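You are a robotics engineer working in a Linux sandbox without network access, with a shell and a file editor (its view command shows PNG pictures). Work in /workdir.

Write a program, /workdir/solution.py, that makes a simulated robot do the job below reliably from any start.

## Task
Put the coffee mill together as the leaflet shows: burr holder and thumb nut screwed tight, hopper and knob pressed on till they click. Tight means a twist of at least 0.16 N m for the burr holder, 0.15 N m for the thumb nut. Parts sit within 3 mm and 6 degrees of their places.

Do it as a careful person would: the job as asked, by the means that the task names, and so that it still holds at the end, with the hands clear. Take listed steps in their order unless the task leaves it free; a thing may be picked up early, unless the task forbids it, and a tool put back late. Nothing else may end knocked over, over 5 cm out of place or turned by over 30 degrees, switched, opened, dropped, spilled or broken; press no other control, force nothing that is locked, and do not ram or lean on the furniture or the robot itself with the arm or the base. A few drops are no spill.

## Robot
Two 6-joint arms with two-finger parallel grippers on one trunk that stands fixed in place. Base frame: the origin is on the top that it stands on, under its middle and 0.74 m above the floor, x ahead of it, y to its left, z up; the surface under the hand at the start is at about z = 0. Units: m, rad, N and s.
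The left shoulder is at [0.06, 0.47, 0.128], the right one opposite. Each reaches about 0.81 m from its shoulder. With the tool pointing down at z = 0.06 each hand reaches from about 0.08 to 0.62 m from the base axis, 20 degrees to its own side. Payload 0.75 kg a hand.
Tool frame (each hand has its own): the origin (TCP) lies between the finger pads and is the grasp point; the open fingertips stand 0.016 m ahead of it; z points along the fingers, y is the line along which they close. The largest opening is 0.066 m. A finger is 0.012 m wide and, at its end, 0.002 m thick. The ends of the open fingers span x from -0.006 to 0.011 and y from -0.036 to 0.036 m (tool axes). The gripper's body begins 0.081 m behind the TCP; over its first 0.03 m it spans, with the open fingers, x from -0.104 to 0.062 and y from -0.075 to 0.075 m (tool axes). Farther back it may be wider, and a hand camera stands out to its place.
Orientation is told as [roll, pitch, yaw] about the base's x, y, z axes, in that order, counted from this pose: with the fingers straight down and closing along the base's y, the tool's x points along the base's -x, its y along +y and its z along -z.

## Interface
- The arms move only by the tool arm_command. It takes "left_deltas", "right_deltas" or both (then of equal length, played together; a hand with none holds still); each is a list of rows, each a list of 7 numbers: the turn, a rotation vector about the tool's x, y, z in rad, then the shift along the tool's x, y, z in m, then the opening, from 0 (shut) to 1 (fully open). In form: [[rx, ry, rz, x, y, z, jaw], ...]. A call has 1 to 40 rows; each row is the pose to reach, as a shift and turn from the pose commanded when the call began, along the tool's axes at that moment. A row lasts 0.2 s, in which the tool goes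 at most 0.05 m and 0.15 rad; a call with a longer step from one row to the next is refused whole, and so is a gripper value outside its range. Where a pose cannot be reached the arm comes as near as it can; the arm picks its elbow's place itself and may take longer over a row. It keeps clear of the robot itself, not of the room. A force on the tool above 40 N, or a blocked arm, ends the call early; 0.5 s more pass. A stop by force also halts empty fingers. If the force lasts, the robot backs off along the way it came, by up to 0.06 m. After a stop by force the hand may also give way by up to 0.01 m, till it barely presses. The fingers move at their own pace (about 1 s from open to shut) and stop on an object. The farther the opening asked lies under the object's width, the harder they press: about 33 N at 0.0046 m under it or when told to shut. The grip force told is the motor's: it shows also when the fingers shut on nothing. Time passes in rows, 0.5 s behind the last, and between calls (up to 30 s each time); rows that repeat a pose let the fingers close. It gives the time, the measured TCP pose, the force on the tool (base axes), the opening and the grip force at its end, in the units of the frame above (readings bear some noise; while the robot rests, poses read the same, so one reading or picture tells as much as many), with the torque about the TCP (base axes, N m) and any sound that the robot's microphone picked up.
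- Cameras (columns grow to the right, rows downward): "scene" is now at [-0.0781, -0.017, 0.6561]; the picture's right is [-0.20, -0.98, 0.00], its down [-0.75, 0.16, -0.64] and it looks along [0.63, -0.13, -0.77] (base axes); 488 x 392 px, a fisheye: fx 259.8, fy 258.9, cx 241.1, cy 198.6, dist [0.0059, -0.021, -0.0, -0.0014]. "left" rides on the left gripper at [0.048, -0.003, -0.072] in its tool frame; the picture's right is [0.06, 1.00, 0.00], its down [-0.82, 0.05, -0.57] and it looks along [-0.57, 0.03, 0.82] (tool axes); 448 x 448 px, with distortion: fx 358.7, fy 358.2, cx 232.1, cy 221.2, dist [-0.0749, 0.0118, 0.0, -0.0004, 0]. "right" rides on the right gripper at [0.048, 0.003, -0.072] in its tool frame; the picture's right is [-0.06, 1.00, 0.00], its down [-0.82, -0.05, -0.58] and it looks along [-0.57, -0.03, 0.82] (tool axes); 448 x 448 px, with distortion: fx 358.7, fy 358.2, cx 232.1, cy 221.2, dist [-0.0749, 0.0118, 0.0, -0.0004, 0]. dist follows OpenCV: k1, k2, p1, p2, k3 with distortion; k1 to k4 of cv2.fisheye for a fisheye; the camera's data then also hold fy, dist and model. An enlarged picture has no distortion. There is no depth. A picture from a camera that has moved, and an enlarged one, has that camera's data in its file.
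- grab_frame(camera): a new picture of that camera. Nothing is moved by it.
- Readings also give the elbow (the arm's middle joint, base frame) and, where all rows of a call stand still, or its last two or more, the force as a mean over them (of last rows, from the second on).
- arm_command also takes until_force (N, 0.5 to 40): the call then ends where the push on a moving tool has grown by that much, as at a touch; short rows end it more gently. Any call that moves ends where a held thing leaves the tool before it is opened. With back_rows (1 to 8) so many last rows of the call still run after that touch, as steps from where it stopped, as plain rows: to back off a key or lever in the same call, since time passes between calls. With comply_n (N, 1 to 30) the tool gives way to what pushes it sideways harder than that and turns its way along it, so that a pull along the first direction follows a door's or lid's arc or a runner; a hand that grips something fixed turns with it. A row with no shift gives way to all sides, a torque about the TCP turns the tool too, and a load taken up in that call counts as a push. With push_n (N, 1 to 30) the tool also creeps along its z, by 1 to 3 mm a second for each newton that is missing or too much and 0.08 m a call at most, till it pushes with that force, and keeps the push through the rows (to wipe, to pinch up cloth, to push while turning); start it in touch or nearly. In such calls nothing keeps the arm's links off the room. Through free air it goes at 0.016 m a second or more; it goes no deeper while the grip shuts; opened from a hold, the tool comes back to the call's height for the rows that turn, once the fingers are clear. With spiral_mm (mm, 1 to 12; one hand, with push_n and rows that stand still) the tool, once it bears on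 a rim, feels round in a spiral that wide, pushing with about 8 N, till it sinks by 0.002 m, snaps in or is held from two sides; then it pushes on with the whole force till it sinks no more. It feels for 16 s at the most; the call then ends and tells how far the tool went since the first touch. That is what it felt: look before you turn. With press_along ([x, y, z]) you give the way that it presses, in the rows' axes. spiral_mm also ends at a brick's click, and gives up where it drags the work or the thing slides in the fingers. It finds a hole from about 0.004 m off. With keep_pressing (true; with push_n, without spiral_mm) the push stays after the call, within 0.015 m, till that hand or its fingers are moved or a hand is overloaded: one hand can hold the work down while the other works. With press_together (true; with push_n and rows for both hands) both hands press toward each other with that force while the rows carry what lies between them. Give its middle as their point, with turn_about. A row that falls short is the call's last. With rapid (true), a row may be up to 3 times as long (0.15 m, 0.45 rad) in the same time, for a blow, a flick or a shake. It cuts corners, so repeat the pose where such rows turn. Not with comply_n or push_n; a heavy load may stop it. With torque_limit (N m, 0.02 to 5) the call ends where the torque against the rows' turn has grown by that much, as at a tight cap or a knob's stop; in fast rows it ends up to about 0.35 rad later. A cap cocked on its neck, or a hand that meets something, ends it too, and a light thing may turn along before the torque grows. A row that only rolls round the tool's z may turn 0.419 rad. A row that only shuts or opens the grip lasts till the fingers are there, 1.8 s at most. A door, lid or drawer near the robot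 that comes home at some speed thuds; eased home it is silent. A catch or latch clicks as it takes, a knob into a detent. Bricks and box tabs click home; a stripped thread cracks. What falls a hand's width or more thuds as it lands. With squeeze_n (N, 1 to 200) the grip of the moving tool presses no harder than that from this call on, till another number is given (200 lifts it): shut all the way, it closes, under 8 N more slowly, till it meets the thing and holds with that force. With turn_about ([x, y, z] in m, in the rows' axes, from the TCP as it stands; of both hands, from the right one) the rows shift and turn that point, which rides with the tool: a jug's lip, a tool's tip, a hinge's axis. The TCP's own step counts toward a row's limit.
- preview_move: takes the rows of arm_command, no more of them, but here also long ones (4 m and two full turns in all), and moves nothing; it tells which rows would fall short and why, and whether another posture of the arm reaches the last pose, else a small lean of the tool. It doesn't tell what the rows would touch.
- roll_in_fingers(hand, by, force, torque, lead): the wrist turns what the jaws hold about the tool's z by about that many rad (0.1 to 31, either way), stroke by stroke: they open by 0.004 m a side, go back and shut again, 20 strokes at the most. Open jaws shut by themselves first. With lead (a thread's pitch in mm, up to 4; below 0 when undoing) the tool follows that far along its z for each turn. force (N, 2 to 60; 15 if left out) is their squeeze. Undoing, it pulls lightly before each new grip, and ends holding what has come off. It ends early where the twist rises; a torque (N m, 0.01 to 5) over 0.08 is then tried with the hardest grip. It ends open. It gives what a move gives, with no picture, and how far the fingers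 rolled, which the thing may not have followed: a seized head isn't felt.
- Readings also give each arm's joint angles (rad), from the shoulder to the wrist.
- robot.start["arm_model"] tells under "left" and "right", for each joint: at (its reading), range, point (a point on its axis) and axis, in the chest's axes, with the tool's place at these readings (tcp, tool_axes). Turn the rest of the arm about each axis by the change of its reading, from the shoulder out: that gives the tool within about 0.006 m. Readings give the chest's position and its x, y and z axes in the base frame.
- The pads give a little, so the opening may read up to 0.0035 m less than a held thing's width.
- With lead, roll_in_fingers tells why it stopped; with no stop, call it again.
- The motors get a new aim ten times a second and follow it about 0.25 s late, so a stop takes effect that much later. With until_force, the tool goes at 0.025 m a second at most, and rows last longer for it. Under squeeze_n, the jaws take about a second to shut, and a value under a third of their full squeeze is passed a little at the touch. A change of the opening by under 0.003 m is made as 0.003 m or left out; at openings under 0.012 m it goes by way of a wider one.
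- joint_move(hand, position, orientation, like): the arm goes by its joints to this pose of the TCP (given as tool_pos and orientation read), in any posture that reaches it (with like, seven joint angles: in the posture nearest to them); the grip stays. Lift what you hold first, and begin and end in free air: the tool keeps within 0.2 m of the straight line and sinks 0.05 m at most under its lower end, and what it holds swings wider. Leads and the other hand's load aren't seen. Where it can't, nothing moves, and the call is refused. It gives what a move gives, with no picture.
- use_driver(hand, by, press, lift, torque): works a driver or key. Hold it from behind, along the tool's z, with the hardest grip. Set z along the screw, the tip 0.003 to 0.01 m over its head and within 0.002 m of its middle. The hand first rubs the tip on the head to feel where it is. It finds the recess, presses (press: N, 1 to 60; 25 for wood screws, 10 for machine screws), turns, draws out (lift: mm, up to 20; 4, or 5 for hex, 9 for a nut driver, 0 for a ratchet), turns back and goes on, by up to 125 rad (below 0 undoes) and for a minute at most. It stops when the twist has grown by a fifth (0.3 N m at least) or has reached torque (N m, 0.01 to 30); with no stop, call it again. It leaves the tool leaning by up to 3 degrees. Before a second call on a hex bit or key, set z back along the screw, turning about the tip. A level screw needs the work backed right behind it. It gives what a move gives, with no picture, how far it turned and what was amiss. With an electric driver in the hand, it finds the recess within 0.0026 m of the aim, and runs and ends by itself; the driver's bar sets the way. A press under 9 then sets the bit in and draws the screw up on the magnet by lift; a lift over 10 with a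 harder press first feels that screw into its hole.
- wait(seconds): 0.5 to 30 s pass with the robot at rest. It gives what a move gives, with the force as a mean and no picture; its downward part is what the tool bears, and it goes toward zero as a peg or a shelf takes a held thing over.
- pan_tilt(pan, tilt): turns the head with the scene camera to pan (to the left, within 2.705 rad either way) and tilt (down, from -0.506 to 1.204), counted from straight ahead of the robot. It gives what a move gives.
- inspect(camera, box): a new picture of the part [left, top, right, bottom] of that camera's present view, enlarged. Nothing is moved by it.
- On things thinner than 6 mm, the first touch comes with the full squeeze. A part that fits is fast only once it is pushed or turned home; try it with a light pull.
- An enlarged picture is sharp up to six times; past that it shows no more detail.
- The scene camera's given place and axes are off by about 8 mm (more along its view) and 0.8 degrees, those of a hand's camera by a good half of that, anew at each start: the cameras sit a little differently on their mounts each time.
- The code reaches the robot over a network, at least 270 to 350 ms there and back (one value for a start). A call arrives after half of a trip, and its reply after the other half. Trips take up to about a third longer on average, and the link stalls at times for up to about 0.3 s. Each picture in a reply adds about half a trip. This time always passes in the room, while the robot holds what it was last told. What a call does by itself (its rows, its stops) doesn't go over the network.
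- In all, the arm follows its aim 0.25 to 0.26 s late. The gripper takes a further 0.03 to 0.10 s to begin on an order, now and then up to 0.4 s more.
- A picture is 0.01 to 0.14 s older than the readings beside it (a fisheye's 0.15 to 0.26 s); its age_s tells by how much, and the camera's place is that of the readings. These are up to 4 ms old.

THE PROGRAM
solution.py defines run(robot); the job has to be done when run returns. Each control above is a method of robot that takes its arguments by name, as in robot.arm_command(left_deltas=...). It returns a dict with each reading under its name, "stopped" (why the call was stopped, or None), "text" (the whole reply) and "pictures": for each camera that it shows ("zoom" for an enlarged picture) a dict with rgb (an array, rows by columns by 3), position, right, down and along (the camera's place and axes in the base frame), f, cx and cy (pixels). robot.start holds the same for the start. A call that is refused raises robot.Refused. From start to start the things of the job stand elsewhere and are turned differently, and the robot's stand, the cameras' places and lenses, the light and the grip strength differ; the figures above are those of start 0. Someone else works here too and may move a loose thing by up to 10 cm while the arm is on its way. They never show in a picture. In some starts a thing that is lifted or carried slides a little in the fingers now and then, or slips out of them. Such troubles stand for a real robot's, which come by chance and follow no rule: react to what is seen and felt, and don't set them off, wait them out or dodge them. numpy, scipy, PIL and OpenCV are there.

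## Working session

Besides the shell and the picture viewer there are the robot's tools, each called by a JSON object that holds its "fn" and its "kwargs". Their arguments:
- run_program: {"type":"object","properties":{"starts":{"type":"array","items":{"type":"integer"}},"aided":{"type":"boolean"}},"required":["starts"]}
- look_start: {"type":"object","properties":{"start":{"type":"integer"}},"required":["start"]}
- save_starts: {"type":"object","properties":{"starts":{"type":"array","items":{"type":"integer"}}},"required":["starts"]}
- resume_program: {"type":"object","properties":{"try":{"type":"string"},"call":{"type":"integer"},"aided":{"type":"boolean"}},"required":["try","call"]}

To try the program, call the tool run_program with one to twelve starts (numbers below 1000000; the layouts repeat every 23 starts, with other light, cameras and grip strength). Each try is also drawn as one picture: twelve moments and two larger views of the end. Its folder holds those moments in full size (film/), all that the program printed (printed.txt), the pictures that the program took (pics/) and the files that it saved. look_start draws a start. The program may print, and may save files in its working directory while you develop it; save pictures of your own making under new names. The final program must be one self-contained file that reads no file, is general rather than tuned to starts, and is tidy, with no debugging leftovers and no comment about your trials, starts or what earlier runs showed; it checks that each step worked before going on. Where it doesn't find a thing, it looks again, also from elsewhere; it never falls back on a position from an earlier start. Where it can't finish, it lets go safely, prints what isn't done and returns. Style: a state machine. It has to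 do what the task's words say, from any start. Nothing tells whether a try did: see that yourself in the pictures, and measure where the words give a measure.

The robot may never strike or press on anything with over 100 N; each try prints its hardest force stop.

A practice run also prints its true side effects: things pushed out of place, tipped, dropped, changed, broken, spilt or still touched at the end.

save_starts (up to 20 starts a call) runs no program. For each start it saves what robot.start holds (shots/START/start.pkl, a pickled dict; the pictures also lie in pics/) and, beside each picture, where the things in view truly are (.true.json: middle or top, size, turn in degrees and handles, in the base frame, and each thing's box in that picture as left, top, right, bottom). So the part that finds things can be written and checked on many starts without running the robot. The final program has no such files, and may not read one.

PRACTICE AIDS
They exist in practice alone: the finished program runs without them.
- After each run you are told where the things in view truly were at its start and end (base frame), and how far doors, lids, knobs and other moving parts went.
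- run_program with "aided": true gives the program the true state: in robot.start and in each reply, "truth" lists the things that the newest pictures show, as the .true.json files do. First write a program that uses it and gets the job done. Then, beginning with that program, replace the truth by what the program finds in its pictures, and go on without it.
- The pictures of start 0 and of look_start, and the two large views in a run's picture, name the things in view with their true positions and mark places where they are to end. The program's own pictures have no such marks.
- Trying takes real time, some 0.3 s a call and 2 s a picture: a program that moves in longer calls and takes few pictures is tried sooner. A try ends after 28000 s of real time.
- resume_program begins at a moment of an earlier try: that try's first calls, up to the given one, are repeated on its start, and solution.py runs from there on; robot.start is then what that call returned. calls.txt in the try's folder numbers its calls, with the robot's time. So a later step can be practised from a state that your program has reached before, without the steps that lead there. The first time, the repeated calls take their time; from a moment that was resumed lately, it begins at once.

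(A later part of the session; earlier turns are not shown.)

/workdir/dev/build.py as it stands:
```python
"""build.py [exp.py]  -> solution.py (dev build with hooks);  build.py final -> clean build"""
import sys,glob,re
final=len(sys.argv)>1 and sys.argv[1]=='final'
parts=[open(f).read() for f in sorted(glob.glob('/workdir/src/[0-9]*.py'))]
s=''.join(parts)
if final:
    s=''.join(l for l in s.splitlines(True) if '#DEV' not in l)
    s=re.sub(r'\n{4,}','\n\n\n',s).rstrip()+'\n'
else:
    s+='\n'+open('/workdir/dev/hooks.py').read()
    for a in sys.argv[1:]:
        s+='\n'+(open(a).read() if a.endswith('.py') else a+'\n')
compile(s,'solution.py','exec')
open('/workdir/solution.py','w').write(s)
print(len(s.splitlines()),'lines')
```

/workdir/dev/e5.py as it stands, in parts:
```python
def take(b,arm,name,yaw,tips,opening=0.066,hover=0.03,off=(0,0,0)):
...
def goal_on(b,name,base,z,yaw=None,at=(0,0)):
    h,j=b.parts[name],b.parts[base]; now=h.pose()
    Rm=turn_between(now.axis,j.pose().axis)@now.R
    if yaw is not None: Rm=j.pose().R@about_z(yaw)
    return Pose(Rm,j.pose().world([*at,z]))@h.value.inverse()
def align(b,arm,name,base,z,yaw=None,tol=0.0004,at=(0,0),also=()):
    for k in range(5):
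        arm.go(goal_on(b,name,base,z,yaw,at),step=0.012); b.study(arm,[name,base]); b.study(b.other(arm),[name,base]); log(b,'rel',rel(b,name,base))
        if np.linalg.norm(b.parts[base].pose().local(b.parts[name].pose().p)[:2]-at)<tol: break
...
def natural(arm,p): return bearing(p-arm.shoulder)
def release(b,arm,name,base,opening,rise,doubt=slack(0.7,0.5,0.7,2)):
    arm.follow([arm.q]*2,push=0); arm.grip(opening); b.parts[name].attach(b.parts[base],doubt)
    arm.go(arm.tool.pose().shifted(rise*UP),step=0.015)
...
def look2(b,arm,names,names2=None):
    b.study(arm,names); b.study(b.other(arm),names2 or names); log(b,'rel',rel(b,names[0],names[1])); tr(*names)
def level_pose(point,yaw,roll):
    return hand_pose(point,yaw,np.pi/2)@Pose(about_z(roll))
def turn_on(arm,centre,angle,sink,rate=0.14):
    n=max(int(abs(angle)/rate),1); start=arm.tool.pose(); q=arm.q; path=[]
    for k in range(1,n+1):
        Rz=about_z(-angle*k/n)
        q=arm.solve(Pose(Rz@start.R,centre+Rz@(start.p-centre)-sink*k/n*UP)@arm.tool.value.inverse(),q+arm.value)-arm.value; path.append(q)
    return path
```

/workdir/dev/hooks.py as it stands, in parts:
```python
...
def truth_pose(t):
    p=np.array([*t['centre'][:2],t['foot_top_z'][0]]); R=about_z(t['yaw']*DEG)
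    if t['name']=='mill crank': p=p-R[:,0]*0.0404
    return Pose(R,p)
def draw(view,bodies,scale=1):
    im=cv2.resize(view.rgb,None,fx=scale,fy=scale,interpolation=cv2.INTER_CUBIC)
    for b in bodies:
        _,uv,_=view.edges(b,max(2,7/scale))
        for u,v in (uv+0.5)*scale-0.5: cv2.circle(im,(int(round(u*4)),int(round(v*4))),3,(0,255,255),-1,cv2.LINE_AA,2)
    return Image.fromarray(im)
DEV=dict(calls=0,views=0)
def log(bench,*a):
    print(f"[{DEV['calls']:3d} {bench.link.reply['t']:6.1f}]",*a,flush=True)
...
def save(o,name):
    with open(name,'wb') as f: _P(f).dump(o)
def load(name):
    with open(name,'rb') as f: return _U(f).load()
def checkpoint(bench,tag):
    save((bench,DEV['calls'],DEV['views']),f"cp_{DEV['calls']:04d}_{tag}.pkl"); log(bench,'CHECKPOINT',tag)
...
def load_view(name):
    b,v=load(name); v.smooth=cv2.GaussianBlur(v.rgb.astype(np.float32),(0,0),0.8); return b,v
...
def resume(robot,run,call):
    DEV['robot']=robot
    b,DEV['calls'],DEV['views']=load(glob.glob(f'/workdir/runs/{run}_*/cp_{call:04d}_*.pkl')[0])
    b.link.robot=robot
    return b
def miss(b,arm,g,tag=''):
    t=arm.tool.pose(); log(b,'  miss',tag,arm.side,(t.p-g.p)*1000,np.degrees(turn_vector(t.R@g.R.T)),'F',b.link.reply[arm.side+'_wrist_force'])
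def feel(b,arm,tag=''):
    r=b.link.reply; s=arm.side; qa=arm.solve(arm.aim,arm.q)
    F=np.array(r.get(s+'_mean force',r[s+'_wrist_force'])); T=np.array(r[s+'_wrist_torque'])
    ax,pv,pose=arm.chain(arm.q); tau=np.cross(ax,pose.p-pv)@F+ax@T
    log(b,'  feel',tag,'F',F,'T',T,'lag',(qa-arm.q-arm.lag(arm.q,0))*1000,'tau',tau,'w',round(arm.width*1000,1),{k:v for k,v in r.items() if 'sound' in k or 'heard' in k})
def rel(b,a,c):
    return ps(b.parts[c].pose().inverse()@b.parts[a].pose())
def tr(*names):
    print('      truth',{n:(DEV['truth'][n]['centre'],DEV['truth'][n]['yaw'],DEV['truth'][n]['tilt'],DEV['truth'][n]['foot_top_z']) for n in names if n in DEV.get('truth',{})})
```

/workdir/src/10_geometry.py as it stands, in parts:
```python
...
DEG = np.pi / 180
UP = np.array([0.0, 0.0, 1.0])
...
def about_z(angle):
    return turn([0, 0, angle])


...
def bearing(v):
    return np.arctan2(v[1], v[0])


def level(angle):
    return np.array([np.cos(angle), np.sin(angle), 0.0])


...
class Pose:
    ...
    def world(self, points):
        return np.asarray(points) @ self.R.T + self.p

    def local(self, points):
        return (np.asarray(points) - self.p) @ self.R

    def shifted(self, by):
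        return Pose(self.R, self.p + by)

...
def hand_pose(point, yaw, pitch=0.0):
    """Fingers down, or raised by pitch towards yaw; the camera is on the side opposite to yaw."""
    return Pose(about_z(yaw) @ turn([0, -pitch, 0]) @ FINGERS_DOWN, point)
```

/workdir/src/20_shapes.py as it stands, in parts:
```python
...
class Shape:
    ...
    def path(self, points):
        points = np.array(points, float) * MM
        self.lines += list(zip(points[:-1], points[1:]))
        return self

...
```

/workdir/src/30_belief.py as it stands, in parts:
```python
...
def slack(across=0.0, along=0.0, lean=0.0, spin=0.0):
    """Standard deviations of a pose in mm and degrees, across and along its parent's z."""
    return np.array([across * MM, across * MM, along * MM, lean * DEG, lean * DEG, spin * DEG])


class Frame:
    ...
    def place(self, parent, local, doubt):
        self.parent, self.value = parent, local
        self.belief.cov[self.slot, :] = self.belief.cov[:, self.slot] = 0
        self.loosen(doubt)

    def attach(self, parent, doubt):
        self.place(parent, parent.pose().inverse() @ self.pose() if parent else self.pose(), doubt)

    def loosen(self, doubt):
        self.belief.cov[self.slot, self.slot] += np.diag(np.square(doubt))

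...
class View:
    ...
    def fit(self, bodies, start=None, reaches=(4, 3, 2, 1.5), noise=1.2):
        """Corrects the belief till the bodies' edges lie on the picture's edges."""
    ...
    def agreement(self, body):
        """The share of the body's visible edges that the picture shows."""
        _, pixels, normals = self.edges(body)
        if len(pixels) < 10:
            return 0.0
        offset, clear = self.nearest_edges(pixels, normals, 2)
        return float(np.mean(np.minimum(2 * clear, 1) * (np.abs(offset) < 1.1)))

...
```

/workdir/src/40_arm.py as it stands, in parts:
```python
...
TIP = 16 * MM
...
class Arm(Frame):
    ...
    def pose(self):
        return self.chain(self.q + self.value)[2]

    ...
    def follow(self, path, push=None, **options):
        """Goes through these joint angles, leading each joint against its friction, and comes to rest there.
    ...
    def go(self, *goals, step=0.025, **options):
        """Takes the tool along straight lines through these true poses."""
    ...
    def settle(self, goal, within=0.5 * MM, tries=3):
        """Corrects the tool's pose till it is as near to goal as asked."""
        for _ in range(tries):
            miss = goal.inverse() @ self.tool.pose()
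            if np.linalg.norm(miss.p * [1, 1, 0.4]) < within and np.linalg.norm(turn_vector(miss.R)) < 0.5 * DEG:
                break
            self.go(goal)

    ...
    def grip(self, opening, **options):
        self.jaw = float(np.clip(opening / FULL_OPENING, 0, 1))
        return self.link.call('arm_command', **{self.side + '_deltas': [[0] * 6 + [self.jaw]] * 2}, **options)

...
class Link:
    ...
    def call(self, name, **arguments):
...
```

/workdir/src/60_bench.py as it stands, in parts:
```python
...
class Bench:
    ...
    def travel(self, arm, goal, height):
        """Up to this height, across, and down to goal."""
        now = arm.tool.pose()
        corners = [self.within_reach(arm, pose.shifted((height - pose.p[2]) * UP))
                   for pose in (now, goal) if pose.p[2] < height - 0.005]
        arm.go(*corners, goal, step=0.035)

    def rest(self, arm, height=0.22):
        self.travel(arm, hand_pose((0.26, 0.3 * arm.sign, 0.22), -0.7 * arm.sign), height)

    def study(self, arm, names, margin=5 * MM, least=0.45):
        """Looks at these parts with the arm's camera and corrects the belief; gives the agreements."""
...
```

View /tmp/m.png

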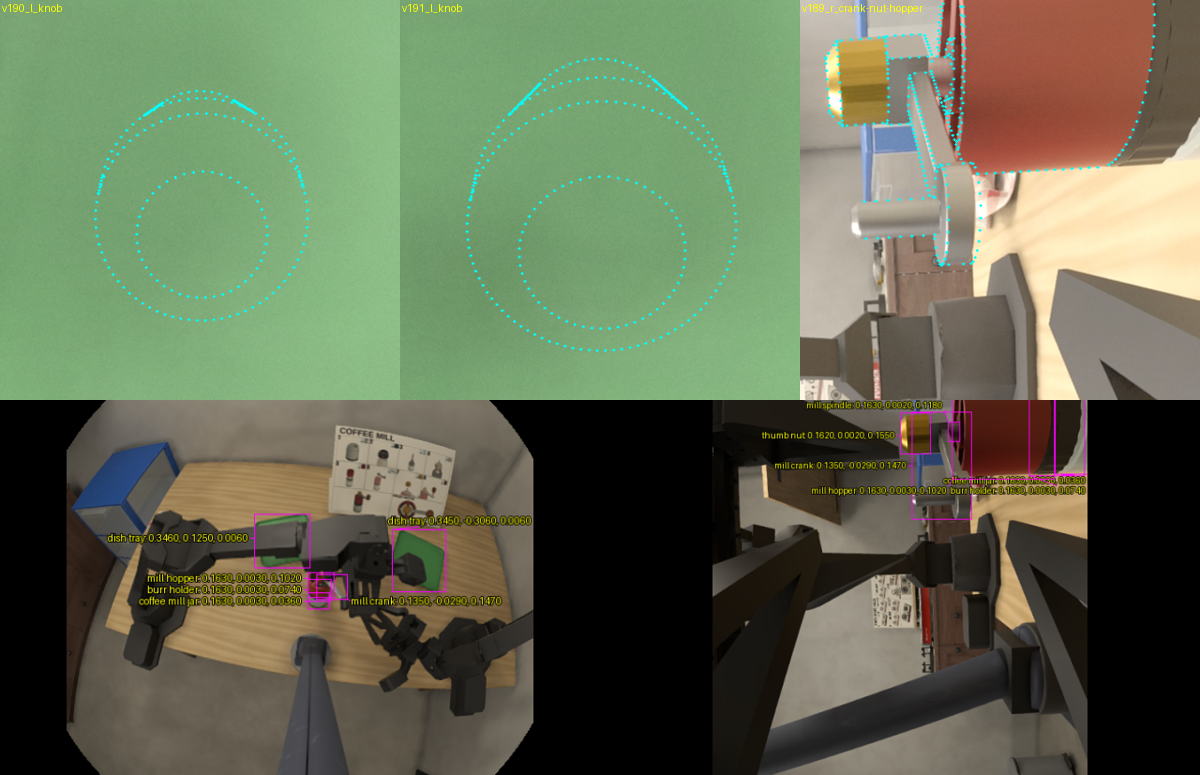

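```bash
cd /workdir; ls runs/024*/film runs/024*/pics | head -40; python3 - <<'E'
from PIL import Image
import glob
fs=sorted(glob.glob('/workdir/runs/024_start2/film/*.png'))[-6:]
o=Image.new('RGB',(1200,600))
for i,f in enumerate(fs):
    im=Image.open(f); print(im.size); w,h=im.size; o.paste(im.crop((int(w*.3),int(h*.22),int(w*.7),int(h*.6))).resize((400,300),Image.BICUBIC),(i%3*400,i//3*300))
o.save('/tmp/m.png')
E
```

```text
runs/024_start2/film:
00_881s.png
01_881s.png
02_928s.png
03_928s.png
04_928s.png
05_928s.png
06_979s.png
07_979s.png
08_979s.png
09_979s.png
10_1025s.png
11_1025s.png

runs/024_start2/pics:
550_zoom.json
550_zoom.png
554_left.json
554_left.png
558_zoom.json
558_zoom.png
561_zoom.json
561_zoom.png
563_zoom.json
563_zoom.png
569_zoom.json
569_zoom.png
571_left.json
571_left.png
572_zoom.json
572_zoom.png
574_left.json
574_left.png
575_zoom.json
575_zoom.png
577_left.json
577_left.png
578_zoom.json
578_zoom.png
580_left.json
(640, 400)
(640, 400)
(640, 400)
(640, 400)
(640, 400)
(640, 400)
```

View /tmp/m.png

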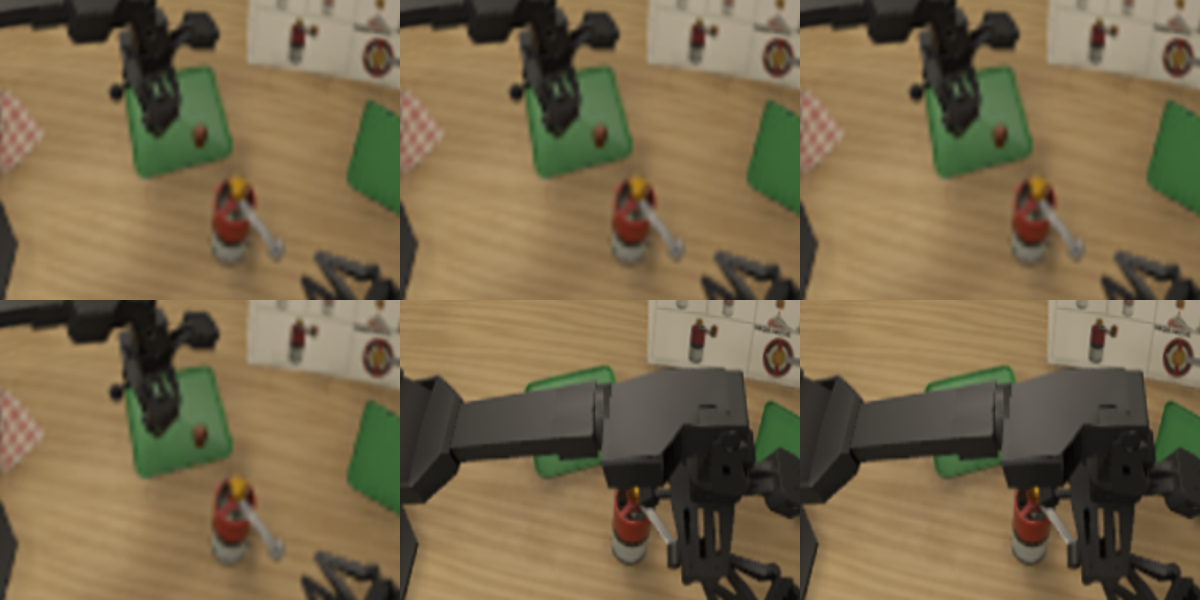

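```bash
cd /workdir; cat > dev/e13.py <<'E'
def run(robot):
    b=resume(robot,'023',482); L,R=b.arms; P=b.parts; h,j,s,g,hp,c,n,k=[P[k] for k in('holder','jar','spindle','ring','hopper','crank','nut','knob')]
    out=bearing(-R.tool.pose().axis)
    R.grip(0.066); R.go(R.tool.pose().shifted(0.055*level(out)))
    L.follow([L.q]*2,push=0); L.grip(0.034); n.attach(s,slack(0.3,0.3,0.3,1))
    L.follow(turn_on(L,L.tool.pose().p,1.2+L.q[5],0)); b.study(L,['nut','crank'])
    g=hand_pose(n.pose().world([0,0,0.003+TIP]),L.tool.pose().yaw+np.pi); L.settle(g); L.grip(0)
    d=-c.pose().yaw; L.follow(turn_on(L,n.pose().p,-d,0),push=0); s.value=Pose(s.value.R@about_z(d),s.value.p); feel(b,L)
    L.grip(0.04); L.go(L.tool.pose().shifted(0.04*UP)); j.loosen(slack(1.5)); s.loosen(slack(0.5,0,0.5,3)); b.study(L,['nut','crank','hopper'])
    pin=c.pose().world([0.0796,0,0]); out=bearing(R.shoulder-pin)+20*DEG
    def lv(back,side=0,up=0,roll=0): return level_pose(c.pose().world([0.0796,0,0.008])+level(out)*back+level(out+np.pi/2)*side+up*UP,out+np.pi,roll)
    cam=level_pose(np.zeros(3),out+np.pi,np.pi/2).R[:,0]; roll=np.pi/2 if cam@level(out+np.pi/2)>0 else -np.pi/2
    R.go(lv(0.12,0,0.016,0)); R.go(lv(0.06,0,0.016,roll)); b.study(R,['crank','nut','hopper']); print(R.q); tr('crank','jar')
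    b.travel(L,hand_pose(k.pose().p+[0,0,0.16],natural(L,k.pose().p)),0.22); b.link.call('grab_frame',camera='left'); b.link.call('grab_frame',camera='scene'); tr('knob')
    k.place(None,truth_pose(DEV['truth']['knob']),slack(5,0.2,0.1))
    take(b,L,'knob',natural(L,k.pose().p),0.017,0.05)
    pin=c.pose().world([0.0796,0,0])
    b.travel(L,hand_pose(pin+[0,0,0.085],natural(L,pin)),0.22); k.loosen(slack(1,1,1,3)); b.study(L,['knob','crank']); b.study(R,['knob','crank'])
    align(b,L,'knob','crank',0.029,at=(0.0796,0))
    checkpoint(b,'knob_above')
    for z in (0.022,0.016,0.012):
        L.go(goal_on(b,'knob','crank',z,at=(0.0796,0)),step=0.003,push=0); feel(b,L)
        k.loosen(slack(0.3,0.5,0.5,1)); c.loosen(slack(0.5,0.3,0.5,0.5)); look2(b,L,['knob','crank'])
    release(b,L,'knob','crank',0.05,0.03); look2(b,L,['knob','crank']); b.rest(L)
    checkpoint(b,'knob_on')
    top=c.pose().local(k.pose().p)[2]+0.033
    g=lv(0.005,0,top/2-0.008,roll); R.go(g.shifted(0.03*level(out))); b.study(R,['knob','crank'])
    g=lv(0.005,0,top/2-0.008,roll); R.go(g,step=0.01); R.settle(g); miss(b,R,g); b.study(R,['knob','crank'])
    checkpoint(b,'knob_between')
    r=R.grip(0); feel(b,R); print(r['text'][-200:]); k.loosen(slack(0.3,2,0.5,1)); b.study(R,['knob','crank']); tr('knob','crank','jar')
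    R.grip(0.066); R.go(g.shifted(0.06*level(out)));  k.loosen(slack(0.3,2,0.5,1)); b.study(R,['knob','crank']); tr('knob','crank','jar'); log(b,rel(b,'knob','crank'))
    checkpoint(b,'done')
E
python3 dev/build.py dev/e5.py dev/e13.py
```

```text
981 lines
```

{"fn": "resume_program", "kwargs": {"try": "023_start2", "call": 482, "aided": true}}

```text
start 2: the program ran to its end; ended at 1077 s after 66 calls; force stops 0; side effects: none; picture: runs/025_start2/film.png
truly, at the start (base frame, m): coffee mill jar middle [0.295, -0.132, 0.036], turned 67.0 degrees; mill spindle middle [0.403, -0.272, 0.045], turned 73.0 degrees; ring burr middle [0.372, 0.181, 0.015], turned 142.0 degrees; mill crank middle [0.305, -0.294, 0.017], turned -103.0 degrees; burr holder middle [0.323, 0.071, 0.019], turned 112.0 degrees; mill hopper middle [0.373, -0.357, 0.029], turned 73.0 degrees; thumb nut middle [0.407, 0.102, 0.013], turned 112.0 degrees; crank knob middle [0.286, 0.153, 0.021], turned 112.0 degrees; dish tray middle [0.346, 0.125, 0.006], turned -68.0 degrees; dish tray middle [0.345, -0.306, 0.006], turned -107.0 degrees; leaflet middle [0.592, -0.2, 0.133], turned -86.0 degrees
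truly, at the end (base frame, m): coffee mill jar middle [0.172, 0.003, 0.036], turned 65.0 degrees; mill spindle middle [0.173, 0.003, 0.118], turned 174.0 degrees; ring burr middle [0.172, 0.003, 0.087], turned -143.0 degrees; mill crank middle [0.213, 0.002, 0.147], turned -1.0 degrees; burr holder middle [0.172, 0.003, 0.074], turned 37.0 degrees; mill hopper middle [0.172, 0.003, 0.102], turned 53.0 degrees; thumb nut middle [0.173, 0.003, 0.155], turned -121.0 degrees; crank knob middle [0.312, 0.075, 0.021], turned 113.0 degrees; dish tray middle [0.346, 0.125, 0.006], turned -68.0 degrees; dish tray middle [0.345, -0.306, 0.006], turned -107.0 degrees; checked tea towel middle [0.309, 0.545, 0.021], its own corners [[0.298, 0.549, 0.001], [0.382, 0.611, 0.001], [0.266, 0.634, 0.001], [0.289, 0.378, 0.001]], 29% lying open; leaflet middle [0.592, -0.2, 0.133], turned -86.0 degrees
.19 -0.13  0.11  0.04  0.04] w 0.0 {}
[529 1044.1] v208_l_knob-crank [0.36, 0.85] [-0.0, 0.2, 33.9] lean [-0.1, -0.0] yaw 13.5 | [0.6, -0.0, 55.9] lean [-0.8, -1.3] yaw -179.9
[530 1044.1] v209_r_knob-crank [0.35, 0.69] [-0.0, 0.2, 33.9] lean [-0.1, -0.0] yaw 13.5 | [0.5, -0.1, 56.0] lean [-0.8, -1.3] yaw -179.9
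[530 1044.1] rel [79.4, 0.5, 13.2] lean [0.0, -0.1] yaw 98.9
      truth {'knob': ([0.312, 0.075, 0.021], 113.0, 0, [0.004, 0.037]), 'crank': ([0.205, 0.002, 0.146], -1.0, 2, [0.131, 0.161])}
[534 1052.2] v210_l_knob-crank [0.26, 0.86] [79.8, 1.2, 13.8] lean [-0.1, -0.2] yaw 98.9 | [0.5, -0.1, 56.0] lean [-0.8, -1.2] yaw -179.9
[535 1052.2] v211_r_knob-crank [0.37, 0.7] [79.8, 1.2, 13.8] lean [-0.1, -0.2] yaw 98.9 | [0.5, -0.1, 56.1] lean [-0.8, -1.2] yaw -179.9
[535 1052.2] rel [79.8, 1.2, 13.8] lean [-0.1, -0.2] yaw 98.9
      truth {'knob': ([0.312, 0.075, 0.021], 113.0, 0, [0.004, 0.037]), 'crank': ([0.205, 0.002, 0.146], -1.0, 2, [0.131, 0.161])}
[536 1058.0] CHECKPOINT knob_on
[538 1059.7] v212_r_knob-crank [0.24, 0.63] [79.8, 1.2, 13.8] lean [-0.1, -0.2] yaw 98.9 | [0.5, -0.1, 56.0] lean [-0.9, -1.3] yaw -179.9
[542 1068.6]   miss  right [-0.66  0.61  2.17] [ 0.32 -0.2  -0.01] F [-0.1, 1.1, 0.8]
[543 1068.6] v213_r_knob-crank [0.17, 0.62] [79.8, 1.2, 13.8] lean [-0.1, -0.2] yaw 98.9 | [0.5, -0.1, 56.1] lean [-0.9, -1.3] yaw -179.9
[543 1068.6] CHECKPOINT knob_between
[544 1071.6]   feel  F [ 0.15  0.2  -0.27] T [ 0.09 -0.01 -0.02] lag [-2.07  1.99  0.29  1.22  2.37  1.55] tau [-0.05  0.06 -0.05  0.05 -0.01 -0.01] w 24.7 {}
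ight joints allow a turn about the tool's z of: [4.189, -1.745]
chest position: [-0.0001, -0.0001, 0.128]
chest axes: [[1.0, 0.0, 0.0], [0.0, 1.0, 0.0], [0.0, 0.0, 1.0]]
head pan, tilt: [0.154, 1.147]
[545 1071.6] v214_r_knob-crank [0.3, 0.2] [79.8, 1.2, 13.8] lean [-0.1, -0.2] yaw 98.9 | [0.5, -0.1, 56.1] lean [-0.9, -1.3] yaw -179.9
      truth {'knob': ([0.312, 0.075, 0.021], 113.0, 0, [0.004, 0.037]), 'crank': ([0.201, 0.002, 0.153], -1.0, 6, [0.135, 0.171]), 'jar': ([0.169, 0.003, 0.038], 65.0, 4, [-0.001, 0.076])}
[548 1076.6] v215_r_knob-crank [0.38, 0.34] [79.8, 1.2, 13.8] lean [-0.1, -0.2] yaw 98.9 | [0.5, -0.1, 56.1] lean [-0.9, -1.3] yaw -179.9
      truth {'knob': ([0.312, 0.075, 0.021], 113.0, 0, [0.004, 0.037]), 'crank': ([0.213, 0.002, 0.147], -1.0, 0, [0.134, 0.16]), 'jar': ([0.172, 0.003, 0.036], 65.0, 0, [0.0, 0.072])}
[548 1076.6] [79.8, 1.2, 13.8] lean [-0.1, -0.2] yaw 98.9
[548 1076.6] CHECKPOINT done
```

```bash
cd /workdir; dev/p 025 'zzz' 150 | sed 's/lag.*tau/tau/' | head -38
```

```text
[488 968.7] v188_l_nut-crank [0.78, 0.65] [-0.1, -0.2, 69.4] lean [-0.3, -0.6] yaw 22.2 | [0.3, -0.0, 55.9] lean [0.9, -0.4] yaw 179.6
[490 979.3] feel F [ 0.7 -2.7 2.3] T [0.25 0. 0.04] tau [-0.07 -0.75 -1.02 -0.08 -0.3 0.04] w 22.8 {}
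[493 982.8] v189_l_nut-crank-hopper [0.83, 0.71, 0.95] [-0.3, -0.2, 69.1] lean [-0.6, -0.6] yaw 22.2 | [0.4, -0.0, 55.7] lean [0.0, -0.3] yaw -179.8 |
[496 993.5] v190_r_crank-nut-hopper [0.64, 0.69, 0.81] [0.4, -0.0, 55.6] lean [-0.2, -0.3] yaw -179.8 | [-0.2, -0.2, 68.5] lean [-0.5, -0.5] yaw 22.2 
[ 0.88 0.19 2.39 -0.76 -1.17 -1.24]
 truth {'crank': ([0.205, 0.002, 0.146], -1.0, 2, [0.131, 0.161]), 'jar': ([0.162, 0.002, 0.036], 65.0, 0, [0.0, 0.072])}
 truth {'knob': ([0.286, 0.153, 0.021], 112.0, 0, [0.004, 0.037])}
[501 1003.3] v191_l_knob [0.01] [286.0, 153.0, 4.0] lean [0.0, 0.0] yaw 112.0
[503 1006.0] v192_l_knob [0.0] [286.0, 153.0, 4.0] lean [0.0, 0.0] yaw 112.0
[504 1009.0] miss left [-0.28 0.01 0.64] [-0.11 -0.05 0.01] F [-2.1, 1.5, -1.4]
[505 1010.8] width 0.0
[506 1010.8] v193_l_knob [0.04] [-0.0, 0.2, 33.9] lean [-0.1, -0.0] yaw 13.5
[508 1016.0] v194_l_knob-crank [0.15, 0.83] [-0.0, 0.2, 33.9] lean [-0.1, -0.0] yaw 13.5 | [0.4, -0.0, 55.6] lean [-0.2, -0.3] yaw -179.8
[509 1016.0] v195_r_knob-crank [0.23, 0.6] [-0.0, 0.2, 33.9] lean [-0.1, -0.0] yaw 13.5 | [0.4, -0.0, 55.6] lean [-0.2, -0.3] yaw -179.8
[511 1020.1] v196_l_knob-crank [0.29, 0.84] [-0.0, 0.2, 33.9] lean [-0.1, -0.0] yaw 13.5 | [0.4, -0.0, 55.6] lean [-0.3, -0.3] yaw -179.8
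[512 1020.1] v197_r_knob-crank [0.31, 0.6] [-0.0, 0.2, 33.9] lean [-0.1, -0.0] yaw 13.5 | [0.4, -0.0, 55.6] lean [-0.3, -0.3] yaw -179.8
[512 1020.1] rel [78.5, -1.3, 26.9] lean [0.1, -0.2] yaw 99.0
[514 1024.3] v198_l_knob-crank [0.3, 0.85] [-0.0, 0.2, 33.9] lean [-0.1, -0.0] yaw 13.5 | [0.4, -0.0, 55.6] lean [-0.3, -0.3] yaw -179.9
[515 1024.3] v199_r_knob-crank [0.32, 0.62] [-0.0, 0.2, 33.9] lean [-0.1, -0.0] yaw 13.5 | [0.4, -0.0, 55.6] lean [-0.3, -0.3] yaw -179.8
[515 1024.3] rel [80.4, -0.7, 27.6] lean [0.0, -0.1] yaw 99.1
[517 1027.8] v200_l_knob-crank [0.2, 0.86] [-0.0, 0.2, 33.9] lean [-0.1, -0.0] yaw 13.5 | [0.4, -0.0, 55.6] lean [-0.3, -0.3] yaw -179.9
[518 1027.8] v201_r_knob-crank [0.31, 0.62] [-0.0, 0.2, 33.9] lean [-0.1, -0.0] yaw 13.5 | [0.4, -0.0, 55.6] lean [-0.3, -0.3] yaw -179.9
[518 1027.8] rel [80.1, -0.3, 27.3] lean [0.0, -0.2] yaw 99.0
[520 1031.6] v202_l_knob-crank [0.25, 0.87] [-0.0, 0.2, 33.9] lean [-0.1, -0.0] yaw 13.5 | [0.4, -0.0, 55.6] lean [-0.3, -0.3] yaw -179.9
[521 1031.6] v203_r_knob-crank [0.28, 0.6] [-0.0, 0.2, 33.9] lean [-0.1, -0.0] yaw 13.5 | [0.4, -0.0, 55.6] lean [-0.3, -0.3] yaw -179.9
[521 1031.6] rel [79.4, -0.3, 30.1] lean [-0.1, 0.3] yaw 99.0
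[521 1031.6] CHECKPOINT knob_above
[522 1035.8] feel F [-0.5 0.8 -2. ] T [-0.12 -0.02 0.02] tau [0.06 0.83 0.63 0.06 0.06 0.02] w 0.0 {}
[523 1035.8] v204_l_knob-crank [0.36, 0.88] [-0.0, 0.2, 33.9] lean [-0.1, -0.0] yaw 13.5 | [0.2, 0.0, 55.5] lean [-0.4, -0.6] yaw -179.9
[524 1035.8] v205_r_knob-crank [0.34, 0.67] [-0.0, 0.2, 33.9] lean [-0.1, -0.0] yaw 13.5 | [0.3, -0.0, 55.9] lean [-0.6, -0.8] yaw -180.0
[524 1035.8] rel [79.3, 0.7, 20.8] lean [-0.3, -0.8] yaw 98.9
 truth {'knob': ([0.312, 0.075, 0.021], 113.0, 0, [0.004, 0.037]), 'crank': ([0.205, 0.002, 0.146], -1.0, 2, [0.131, 0.161])}
[525 1040.0] feel F [ 2.5 -6. 3.1] T [0.12 0.07 0.02] tau [-0.05 -1.06 -1.91 0. -1.16 0.02] w 0.0 {}
[526 1040.0] v206_l_knob-crank [0.37, 0.87] [-0.0, 0.2, 33.9] lean [-0.1, -0.0] yaw 13.5 | [0.4, -0.0, 55.9] lean [-0.6, -1.0] yaw -179.9
[527 1040.0] v207_r_knob-crank [0.35, 0.69] [-0.0, 0.2, 33.9] lean [-0.1, -0.0] yaw 13.5 | [0.4, -0.0, 56.0] lean [-0.8, -1.1] yaw -179.9
[527 1040.0] rel [79.8, 0.0, 17.2] lean [-0.2, -0.3] yaw 98.9
 truth {'knob': ([0.312, 0.075, 0.021], 113.0, 0, [0.004, 0.037]), 'crank': ([0.205, 0.002, 0.146], -1.0, 2, [0.131, 0.161])}
[528 1044.1] feel F [-0.5 -0.5 0.6] T [0.1 0.02 0.04] tau [ 0.29 -0.19 -0.13 0.11 0.04 0.04] w 0.0 {}
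```

```bash
cd /workdir; python3 - <<'E'
s=open('dev/e13.py').read()
s=s.replace("b.travel(L,hand_pose(k.pose().p+[0,0,0.16],natural(L,k.pose().p)),0.22); b.link","b.travel(L,hand_pose(k.pose().p+[0,0,0.08],natural(L,k.pose().p)),0.22); b.rest(L); b.link")
s=s.replace("    take(b,L,'knob'","    checkpoint(b,'knob_found'); take(b,L,'knob'")
open('dev/e13.py','w').write(s)
E
python3 dev/build.py dev/e5.py dev/e13.py
```

```text
981 lines
```

{"fn": "resume_program", "kwargs": {"try": "023_start2", "call": 482, "aided": true}}

```text
start 2: the program ran to its end; ended at 1085 s after 68 calls; force stops 0; side effects: none; picture: runs/026_start2/film.png
truly, at the start (base frame, m): coffee mill jar middle [0.295, -0.132, 0.036], turned 67.0 degrees; mill spindle middle [0.403, -0.272, 0.045], turned 73.0 degrees; ring burr middle [0.372, 0.181, 0.015], turned 142.0 degrees; mill crank middle [0.305, -0.294, 0.017], turned -103.0 degrees; burr holder middle [0.323, 0.071, 0.019], turned 112.0 degrees; mill hopper middle [0.373, -0.357, 0.029], turned 73.0 degrees; thumb nut middle [0.407, 0.102, 0.013], turned 112.0 degrees; crank knob middle [0.286, 0.153, 0.021], turned 112.0 degrees; dish tray middle [0.346, 0.125, 0.006], turned -68.0 degrees; dish tray middle [0.345, -0.306, 0.006], turned -107.0 degrees; leaflet middle [0.592, -0.2, 0.133], turned -86.0 degrees
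truly, at the end (base frame, m): coffee mill jar middle [0.161, 0.001, 0.036], turned 69.0 degrees; mill spindle middle [0.162, 0.001, 0.118], turned 170.0 degrees; ring burr middle [0.161, 0.001, 0.087], turned -139.0 degrees; mill crank middle [0.203, -0.002, 0.146], turned -5.0 degrees; burr holder middle [0.161, 0.001, 0.074], turned 41.0 degrees; mill hopper middle [0.161, 0.001, 0.102], turned 57.0 degrees; thumb nut middle [0.163, 0.001, 0.156], turned -125.0 degrees; crank knob middle [0.243, -0.005, 0.155], turned 102.0 degrees; dish tray middle [0.346, 0.125, 0.006], turned -68.0 degrees; dish tray middle [0.345, -0.306, 0.006], turned -107.0 degrees; checked tea towel middle [0.309, 0.545, 0.021], its own corners [[0.298, 0.549, 0.001], [0.382, 0.611, 0.001], [0.266, 0.634, 0.001], [0.289, 0.378, 0.001]], 29% lying open; leaflet middle [0.592, -0.2, 0.133], turned -86.0 degrees
 -0.05 -1.27  0.01] w 26.6 {}
[533 1052.2] v208_l_knob-crank [0.61, 0.87] [-0.5, -0.2, 33.4] lean [-1.0, 0.5] yaw 8.0 | [0.2, 0.2, 56.0] lean [-1.1, -1.3] yaw 178.1
[534 1052.2] v209_r_knob-crank [0.47, 0.66] [-0.5, -0.2, 33.6] lean [-1.1, 0.5] yaw 8.1 | [0.1, 0.1, 56.1] lean [-1.0, -1.4] yaw 178.2
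[534 1052.2] rel [79.9, -0.5, 12.0] lean [-0.1, -0.5] yaw 108.2
      truth {'knob': ([0.243, -0.005, 0.16], 101.0, 2, [0.143, 0.177]), 'crank': ([0.203, -0.002, 0.146], -5.0, 2, [0.132, 0.161])}
[538 1060.4] v210_l_knob-crank [0.43, 0.88] [79.7, -0.4, 11.8] lean [-0.1, -0.5] yaw 108.2 | [0.1, 0.1, 56.1] lean [-1.0, -1.4] yaw 178.2
[539 1060.4] v211_r_knob-crank [0.7, 0.65] [78.8, 0.5, 8.3] lean [-0.4, -0.7] yaw 108.2 | [0.2, 0.0, 56.1] lean [-1.0, -1.4] yaw 178.3
[539 1060.4] rel [78.8, 0.5, 8.3] lean [-0.4, -0.7] yaw 108.2
      truth {'knob': ([0.242, -0.006, 0.156], 102.0, 2, [0.139, 0.173]), 'crank': ([0.203, -0.002, 0.146], -5.0, 2, [0.132, 0.161])}
[540 1066.2] CHECKPOINT knob_on
[542 1068.0] v212_r_knob-crank [0.77, 0.6] [78.9, 0.3, 8.3] lean [-0.5, -0.7] yaw 108.2 | [0.2, 0.1, 56.1] lean [-1.1, -1.4] yaw 178.3
[544 1072.7]   miss  right [-0.41  0.58 -0.06] [-0.02 -0.08  0.22] F [0.4, 1.0, -2.4]
[545 1072.7] v213_r_knob-crank [0.69, 0.54] [79.0, 0.2, 8.2] lean [-0.6, -0.7] yaw 108.2 | [0.2, 0.0, 56.1] lean [-1.1, -1.5] yaw 178.3
[545 1072.7] CHECKPOINT knob_between
[546 1079.7]   feel  F [ 0.62  1.08 -1.4 ] T [ 0.16 -0.01  0.  ] lag [-0.39  1.41  1.51  5.73 -3.21 -4.94] tau [-0.09  0.57  0.04  0.06  0.16 -0.01] w 38.4 {'heard': 'snap'}
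allow a turn about the tool's z of: [4.189, -1.745]
chest position: [-0.0001, -0.0001, 0.128]
chest axes: [[1.0, 0.0, 0.0], [0.0, 1.0, 0.0], [0.0, 0.0, 1.0]]
head pan, tilt: [0.154, 1.147]
heard: snap
[547 1079.7] v214_r_knob-crank [0.71, 0.42] [78.7, 0.4, 7.6] lean [-0.7, -0.5] yaw 108.4 | [0.2, 0.0, 56.1] lean [-1.1, -1.5] yaw 178.3
      truth {'knob': ([0.242, -0.006, 0.156], 102.0, 1, [0.139, 0.173]), 'crank': ([0.203, -0.003, 0.147], -4.0, 2, [0.132, 0.161]), 'jar': ([0.161, 0.001, 0.036], 69.0, 0, [0.0, 0.072])}
[550 1084.5] v215_r_knob-crank [0.79, 0.66] [79.1, 0.8, 6.9] lean [-0.6, -0.3] yaw 108.3 | [0.2, 0.0, 56.1] lean [-1.1, -1.5] yaw 178.3
      truth {'knob': ([0.243, -0.005, 0.155], 102.0, 2, [0.137, 0.172]), 'crank': ([0.203, -0.002, 0.146], -5.0, 2, [0.131, 0.161]), 'jar': ([0.161, 0.001, 0.036], 69.0, 0, [0.0, 0.072])}
[550 1084.5] [79.1, 0.8, 6.9] lean [-0.6, -0.3] yaw 108.3
[550 1084.5] CHECKPOINT done
```

```bash
cd /workdir; dev/p 026 ' v[12].._._knob-' 150 | sed 's/lag.*tau/tau/' | head -28 | tail -22
```

```text
 truth {'knob': ([0.312, 0.075, 0.021], 113.0, 0, [0.004, 0.037])}
[503 1009.0] CHECKPOINT knob_found
[505 1013.8] v191_l_knob [0.4] [312.0, 75.0, 4.0] lean [0.0, 0.0] yaw 113.0
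[507 1016.6] v192_l_knob [0.4] [312.0, 75.0, 4.0] lean [0.0, 0.0] yaw 113.0
[508 1019.6] miss left [-0.2 -0.55 0.04] [ 0.03 -0.09 -0.14] F [-0.6, 0.8, -0.7]
[509 1021.2] width 0.0266
[510 1021.2] v193_l_knob [0.53] [-0.4, -0.0, 32.8] lean [-0.8, 0.3] yaw 9.4
[516 1030.6] rel [79.2, -1.1, 27.9] lean [0.1, -0.1] yaw 108.6
[519 1033.8] rel [80.8, -0.2, 28.2] lean [-0.0, -0.2] yaw 108.4
[522 1037.2] rel [80.0, -0.6, 27.0] lean [-0.1, 0.0] yaw 108.3
[525 1040.4] rel [79.9, -0.1, 27.7] lean [0.0, -0.2] yaw 108.2
[525 1040.4] CHECKPOINT knob_above
[526 1043.8] feel F [-0.2 1.5 -0.5] T [-0.1 0. -0.02] tau [-0.17 0.07 0.29 -0.03 0.2 -0.02] w 26.6 {}
[528 1043.8] rel [79.7, -0.2, 24.1] lean [-0.5, -0.4] yaw 108.2
 truth {'knob': ([0.243, -0.005, 0.172], 101.0, 1, [0.155, 0.189]), 'crank': ([0.203, -0.002, 0.146], -5.0, 2, [0.132, 0.161])}
[529 1048.2] feel F [ 2.8 -6.9 1.9] T [0.14 0.07 0.01] tau [-0.05 -0.4 -1.67 -0.01 -1.33 0.01] w 26.6 {}
[531 1048.2] rel [79.2, -0.9, 16.5] lean [0.0, -0.3] yaw 108.2
 truth {'knob': ([0.243, -0.006, 0.164], 101.0, 2, [0.147, 0.181]), 'crank': ([0.203, -0.002, 0.146], -5.0, 2, [0.132, 0.161])}
[532 1052.2] feel F [ 2.9 -6.5 3. ] T [0.14 0.07 0.01] tau [-0.16 -1.01 -2. -0.05 -1.27 0.01] w 26.6 {}
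[534 1052.2] rel [79.9, -0.5, 12.0] lean [-0.1, -0.5] yaw 108.2
 truth {'knob': ([0.243, -0.005, 0.16], 101.0, 2, [0.143, 0.177]), 'crank': ([0.203, -0.002, 0.146], -5.0, 2, [0.132, 0.161])}
[539 1060.4] rel [78.8, 0.5, 8.3] lean [-0.4, -0.7] yaw 108.2
```

```bash
cd /workdir
python3 - <<'E'
import json,glob,collections
S=collections.defaultdict(set)
for f in glob.glob('/workdir/shots/*/pics/000_scene.true.json'):
    for t in json.load(open(f))['things']: S[t['name']].add(tuple(t['size']))
for k,v in S.items(): print(k,v if len(v)<5 else len(v))
E
for r in 008 013 015 017 018 019 021 026; do echo $r $(ls runs/$r*/v*.pkl | xargs -n1 basename | sed 's/.pkl//; s/^v//; s/spindle/sp/; s/holder/ho/; s/hopper/hp/; s/crank/cr/'); done; cat dev/lib.py; grep -A12 -E "^--- 478" runs/023*/replies.txt | grep -E "joint|---"; grep -A12 -E "^--- 475" runs/023*/replies.txt | grep -E "joint|---"
```

```text
008 001_l_hand 002_r_hand 003_l_ho-ring-knob-nut 004_l_ho-ring-knob-nut 005_l_ho-ring-knob-nut 006_r_hp-cr-sp 007_r_hp-cr-sp 008_r_hp-cr-sp 009_r_jar 010_r_jar 011_r_jar 012_r_jar 013_r_jar 014_r_jar 015_r_jar 016_l_ho 017_l_ho 018_l_ho 019_l_ho 020_l_ho 021_r_ho 022_l_ho-jar 023_r_ho-jar
013 016_l_ho 017_l_ho 018_l_ho 019_l_ho-jar 020_r_ho-jar 021_l_ho-jar 022_r_ho-jar 023_l_ho-jar 024_r_ho-jar 025_l_ho-jar 026_r_ho-jar 027_l_ho 028_r_ho-jar 029_l_ho 030_r_ho-jar 031_l_ho 032_r_ho-jar 033_l_ho 034_r_ho-jar 035_l_ho 036_r_ho-jar 037_l_ho 038_r_ho-jar
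015 039_l_ho 040_r_ho-jar 041_l_ho 042_r_ho-jar 043_l_ho 044_r_ho-jar
017 043_l_jar-ho 044_r_jar-ho 045_l_jar-ho 046_r_sp 047_r_sp 048_r_sp 049_r_sp 050_l_sp 051_r_sp-ho 052_l_sp-ho 053_r_sp-ho 054_l_sp-ho 055_r_sp-ho 056_l_sp-ho-jar 057_r_sp-ho 058_l_sp-ho-jar
018 059_r_sp-ho-jar 060_l_ring 061_l_ring 062_l_ring 063_l_ring-ho 064_r_ring 065_l_ring-ho-sp 066_r_ring-sp 067_l_ring-ho 068_r_ring-ho 069_l_ring-ho 070_r_ring-ho 071_l_ring-ho 072_r_ring-ho 073_l_ring-ho 074_r_ring-ho 075_l_ring-ho 076_r_ring-ho-jar 077_l_ring-ho-sp 078_r_ring-ho-sp-jar 079_l_ring-sp-ho-jar 080_r_hp 081_r_hp 082_r_hp 083_r_hp 084_l_hp 085_r_hp-ho-sp 086_l_hp-sp 087_r_hp-ho 088_l_hp-ho 089_r_hp-ho 090_l_hp-ho 091_r_hp-ho 092_l_hp-ho 093_r_hp-ho 094_l_hp-ho 095_r_hp-ho 096_l_hp-ho 097_r_hp-ho 098_l_hp-ho 099_r_hp-ho 100_l_hp-ho 101_r_hp-ho 102_l_hp-ho 103_r_hp-ho 104_l_hp-ho 105_r_hp-ho 106_l_hp-ho-jar 107_r_hp-ho 108_l_hp-ho-jar 109_r_hp-ho 110_l_hp-ho-jar 111_r_hp-ho 112_l_hp-ho-jar 113_r_hp-ho 114_l_hp-ho-jar
019 115_r_hp 116_r_hp-sp 117_l_hp-ho-sp 118_r_cr 119_r_cr 120_r_cr 121_r_cr-sp 122_l_cr 123_l_sp-hp 124_r_cr-sp 125_l_cr-sp 126_r_cr-sp 127_l_cr-sp 128_r_cr-sp 129_l_cr-sp 130_r_cr-sp 131_l_cr-sp 132_r_cr-sp 133_l_cr-sp
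021 134_r_cr-sp 135_l_cr-sp 136_r_cr-sp-hp 137_r_cr-sp-hp 138_l_nut 139_l_nut 140_l_nut 141_l_nut-cr 142_r_nut 143_l_nut-sp 144_r_nut-sp 145_l_nut-sp-cr 146_r_nut-sp-cr 147_r_cr-nut 148_l_nut-cr 149_r_nut-cr 150_l_nut-cr 151_r_nut-cr 152_l_nut-cr 153_r_nut-cr 154_l_nut-cr 155_r_nut-cr 156_l_nut-cr 157_r_nut-cr
026 188_l_nut-cr 189_l_nut-cr-hp 190_r_cr-nut-hp 191_l_knob 192_l_knob 193_l_knob 194_l_knob-cr 195_r_knob-cr 196_l_knob-cr 197_r_knob-cr 198_l_knob-cr 199_r_knob-cr 200_l_knob-cr 201_r_knob-cr 202_l_knob-cr 203_r_knob-cr 204_l_knob-cr 205_r_knob-cr 206_l_knob-cr 207_r_knob-cr 208_l_knob-cr 209_r_knob-cr 210_l_knob-cr 211_r_knob-cr 212_r_knob-cr 213_r_knob-cr 214_r_knob-cr 215_r_knob-cr
import glob,pickle,json,sys
exec(''.join(open(f).read() for f in sorted(glob.glob('/workdir/src/[1-8]*.py'))),globals())
exec(open('/workdir/dev/hooks.py').read(),globals())
--- 478 arm_command {'left_deltas': 14, 'torque_limit': 0.3}
left_joint angles: [1.353, 0.431, 0.0, 1.178, -0.024, 1.543, 1.506]
--- 475 arm_command {'left_deltas': 2}
left_joint angles: [1.356, 0.431, 0.0, 1.176, -0.031, 1.546, 2.899]Traceback (most recent call last):
  File "<stdin>", line 4, in <module>
KeyError: 'size'
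```

```bash
cd /workdir; python3 - <<'E'
import json,glob,collections
S=collections.defaultdict(set)
for f in glob.glob('/workdir/shots/*/pics/000_scene.true.json'):
    for t in json.load(open(f))['things']: S[t['name']].add(tuple(t.get('size',())))
for k,v in S.items(): print(k,v if len(v)<5 else len(v))
E
cat > dev/show2.py <<'E'
"""show2.py size cols run:view[r] ..."""
exec(open('/workdir/dev/lib.py').read())
from PIL import ImageDraw
size,cols=int(sys.argv[1]),int(sys.argv[2]); ims=[]
for a in sys.argv[3:]:
    d,a=a.split(':'); d=glob.glob(f'/workdir/runs/{d}*')[0]
    n=int(''.join(c for c in a if c.isdigit())); f=glob.glob(f'{d}/v{n:03d}_*.pkl')[0]
    b,v=load_view(f); names=os.path.basename(f)[:-4].split('_')[2].split('-')
    bodies=[] if 'r' in a else [v.camera.parent if k=='hand' else b.parts[k] for k in names]
    if 'f' in a:
        for x in bodies: x.loosen(slack(1,1,1,1))
        v.fit(bodies); print(f,[round(v.agreement(x),2) for x in bodies])
    v.rgb=(255*(v.rgb/255.)**0.6).astype(np.uint8)
    im=draw(v,bodies,size/v.rgb.shape[1])
    if v.pose().R[2,1]>0.8: im=im.rotate(180)
    ImageDraw.Draw(im).text((2,2),os.path.basename(f)[:-4],fill=(255,255,0)); ims.append(im)
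out=Image.new('RGB',(size*cols,size*((len(ims)+cols-1)//cols)))
for i,im in enumerate(ims): out.paste(im,(i%cols*size,i//cols*size))
out.save('/tmp/m.png')
E
python3 dev/show2.py 500 3 008:10r 008:15r 017:45r 008:10 008:15 017:45
```

```text
coffee mill jar {(0.06, 0.06, 0.072)}
mill spindle {(0.025, 0.025, 0.083)}
ring burr {(0.049, 0.039, 0.022)}
mill crank {(0.1, 0.022, 0.026)}
burr holder {(0.058, 0.058, 0.029)}
mill hopper {(0.058, 0.058, 0.05)}
thumb nut {(0.024, 0.024, 0.018)}
crank knob {(0.028, 0.028, 0.033)}
dish tray {(0.18, 0.18, 0.012)}
checked tea towel {()}
leaflet {(0.42, 0.193, 0.265)}
```

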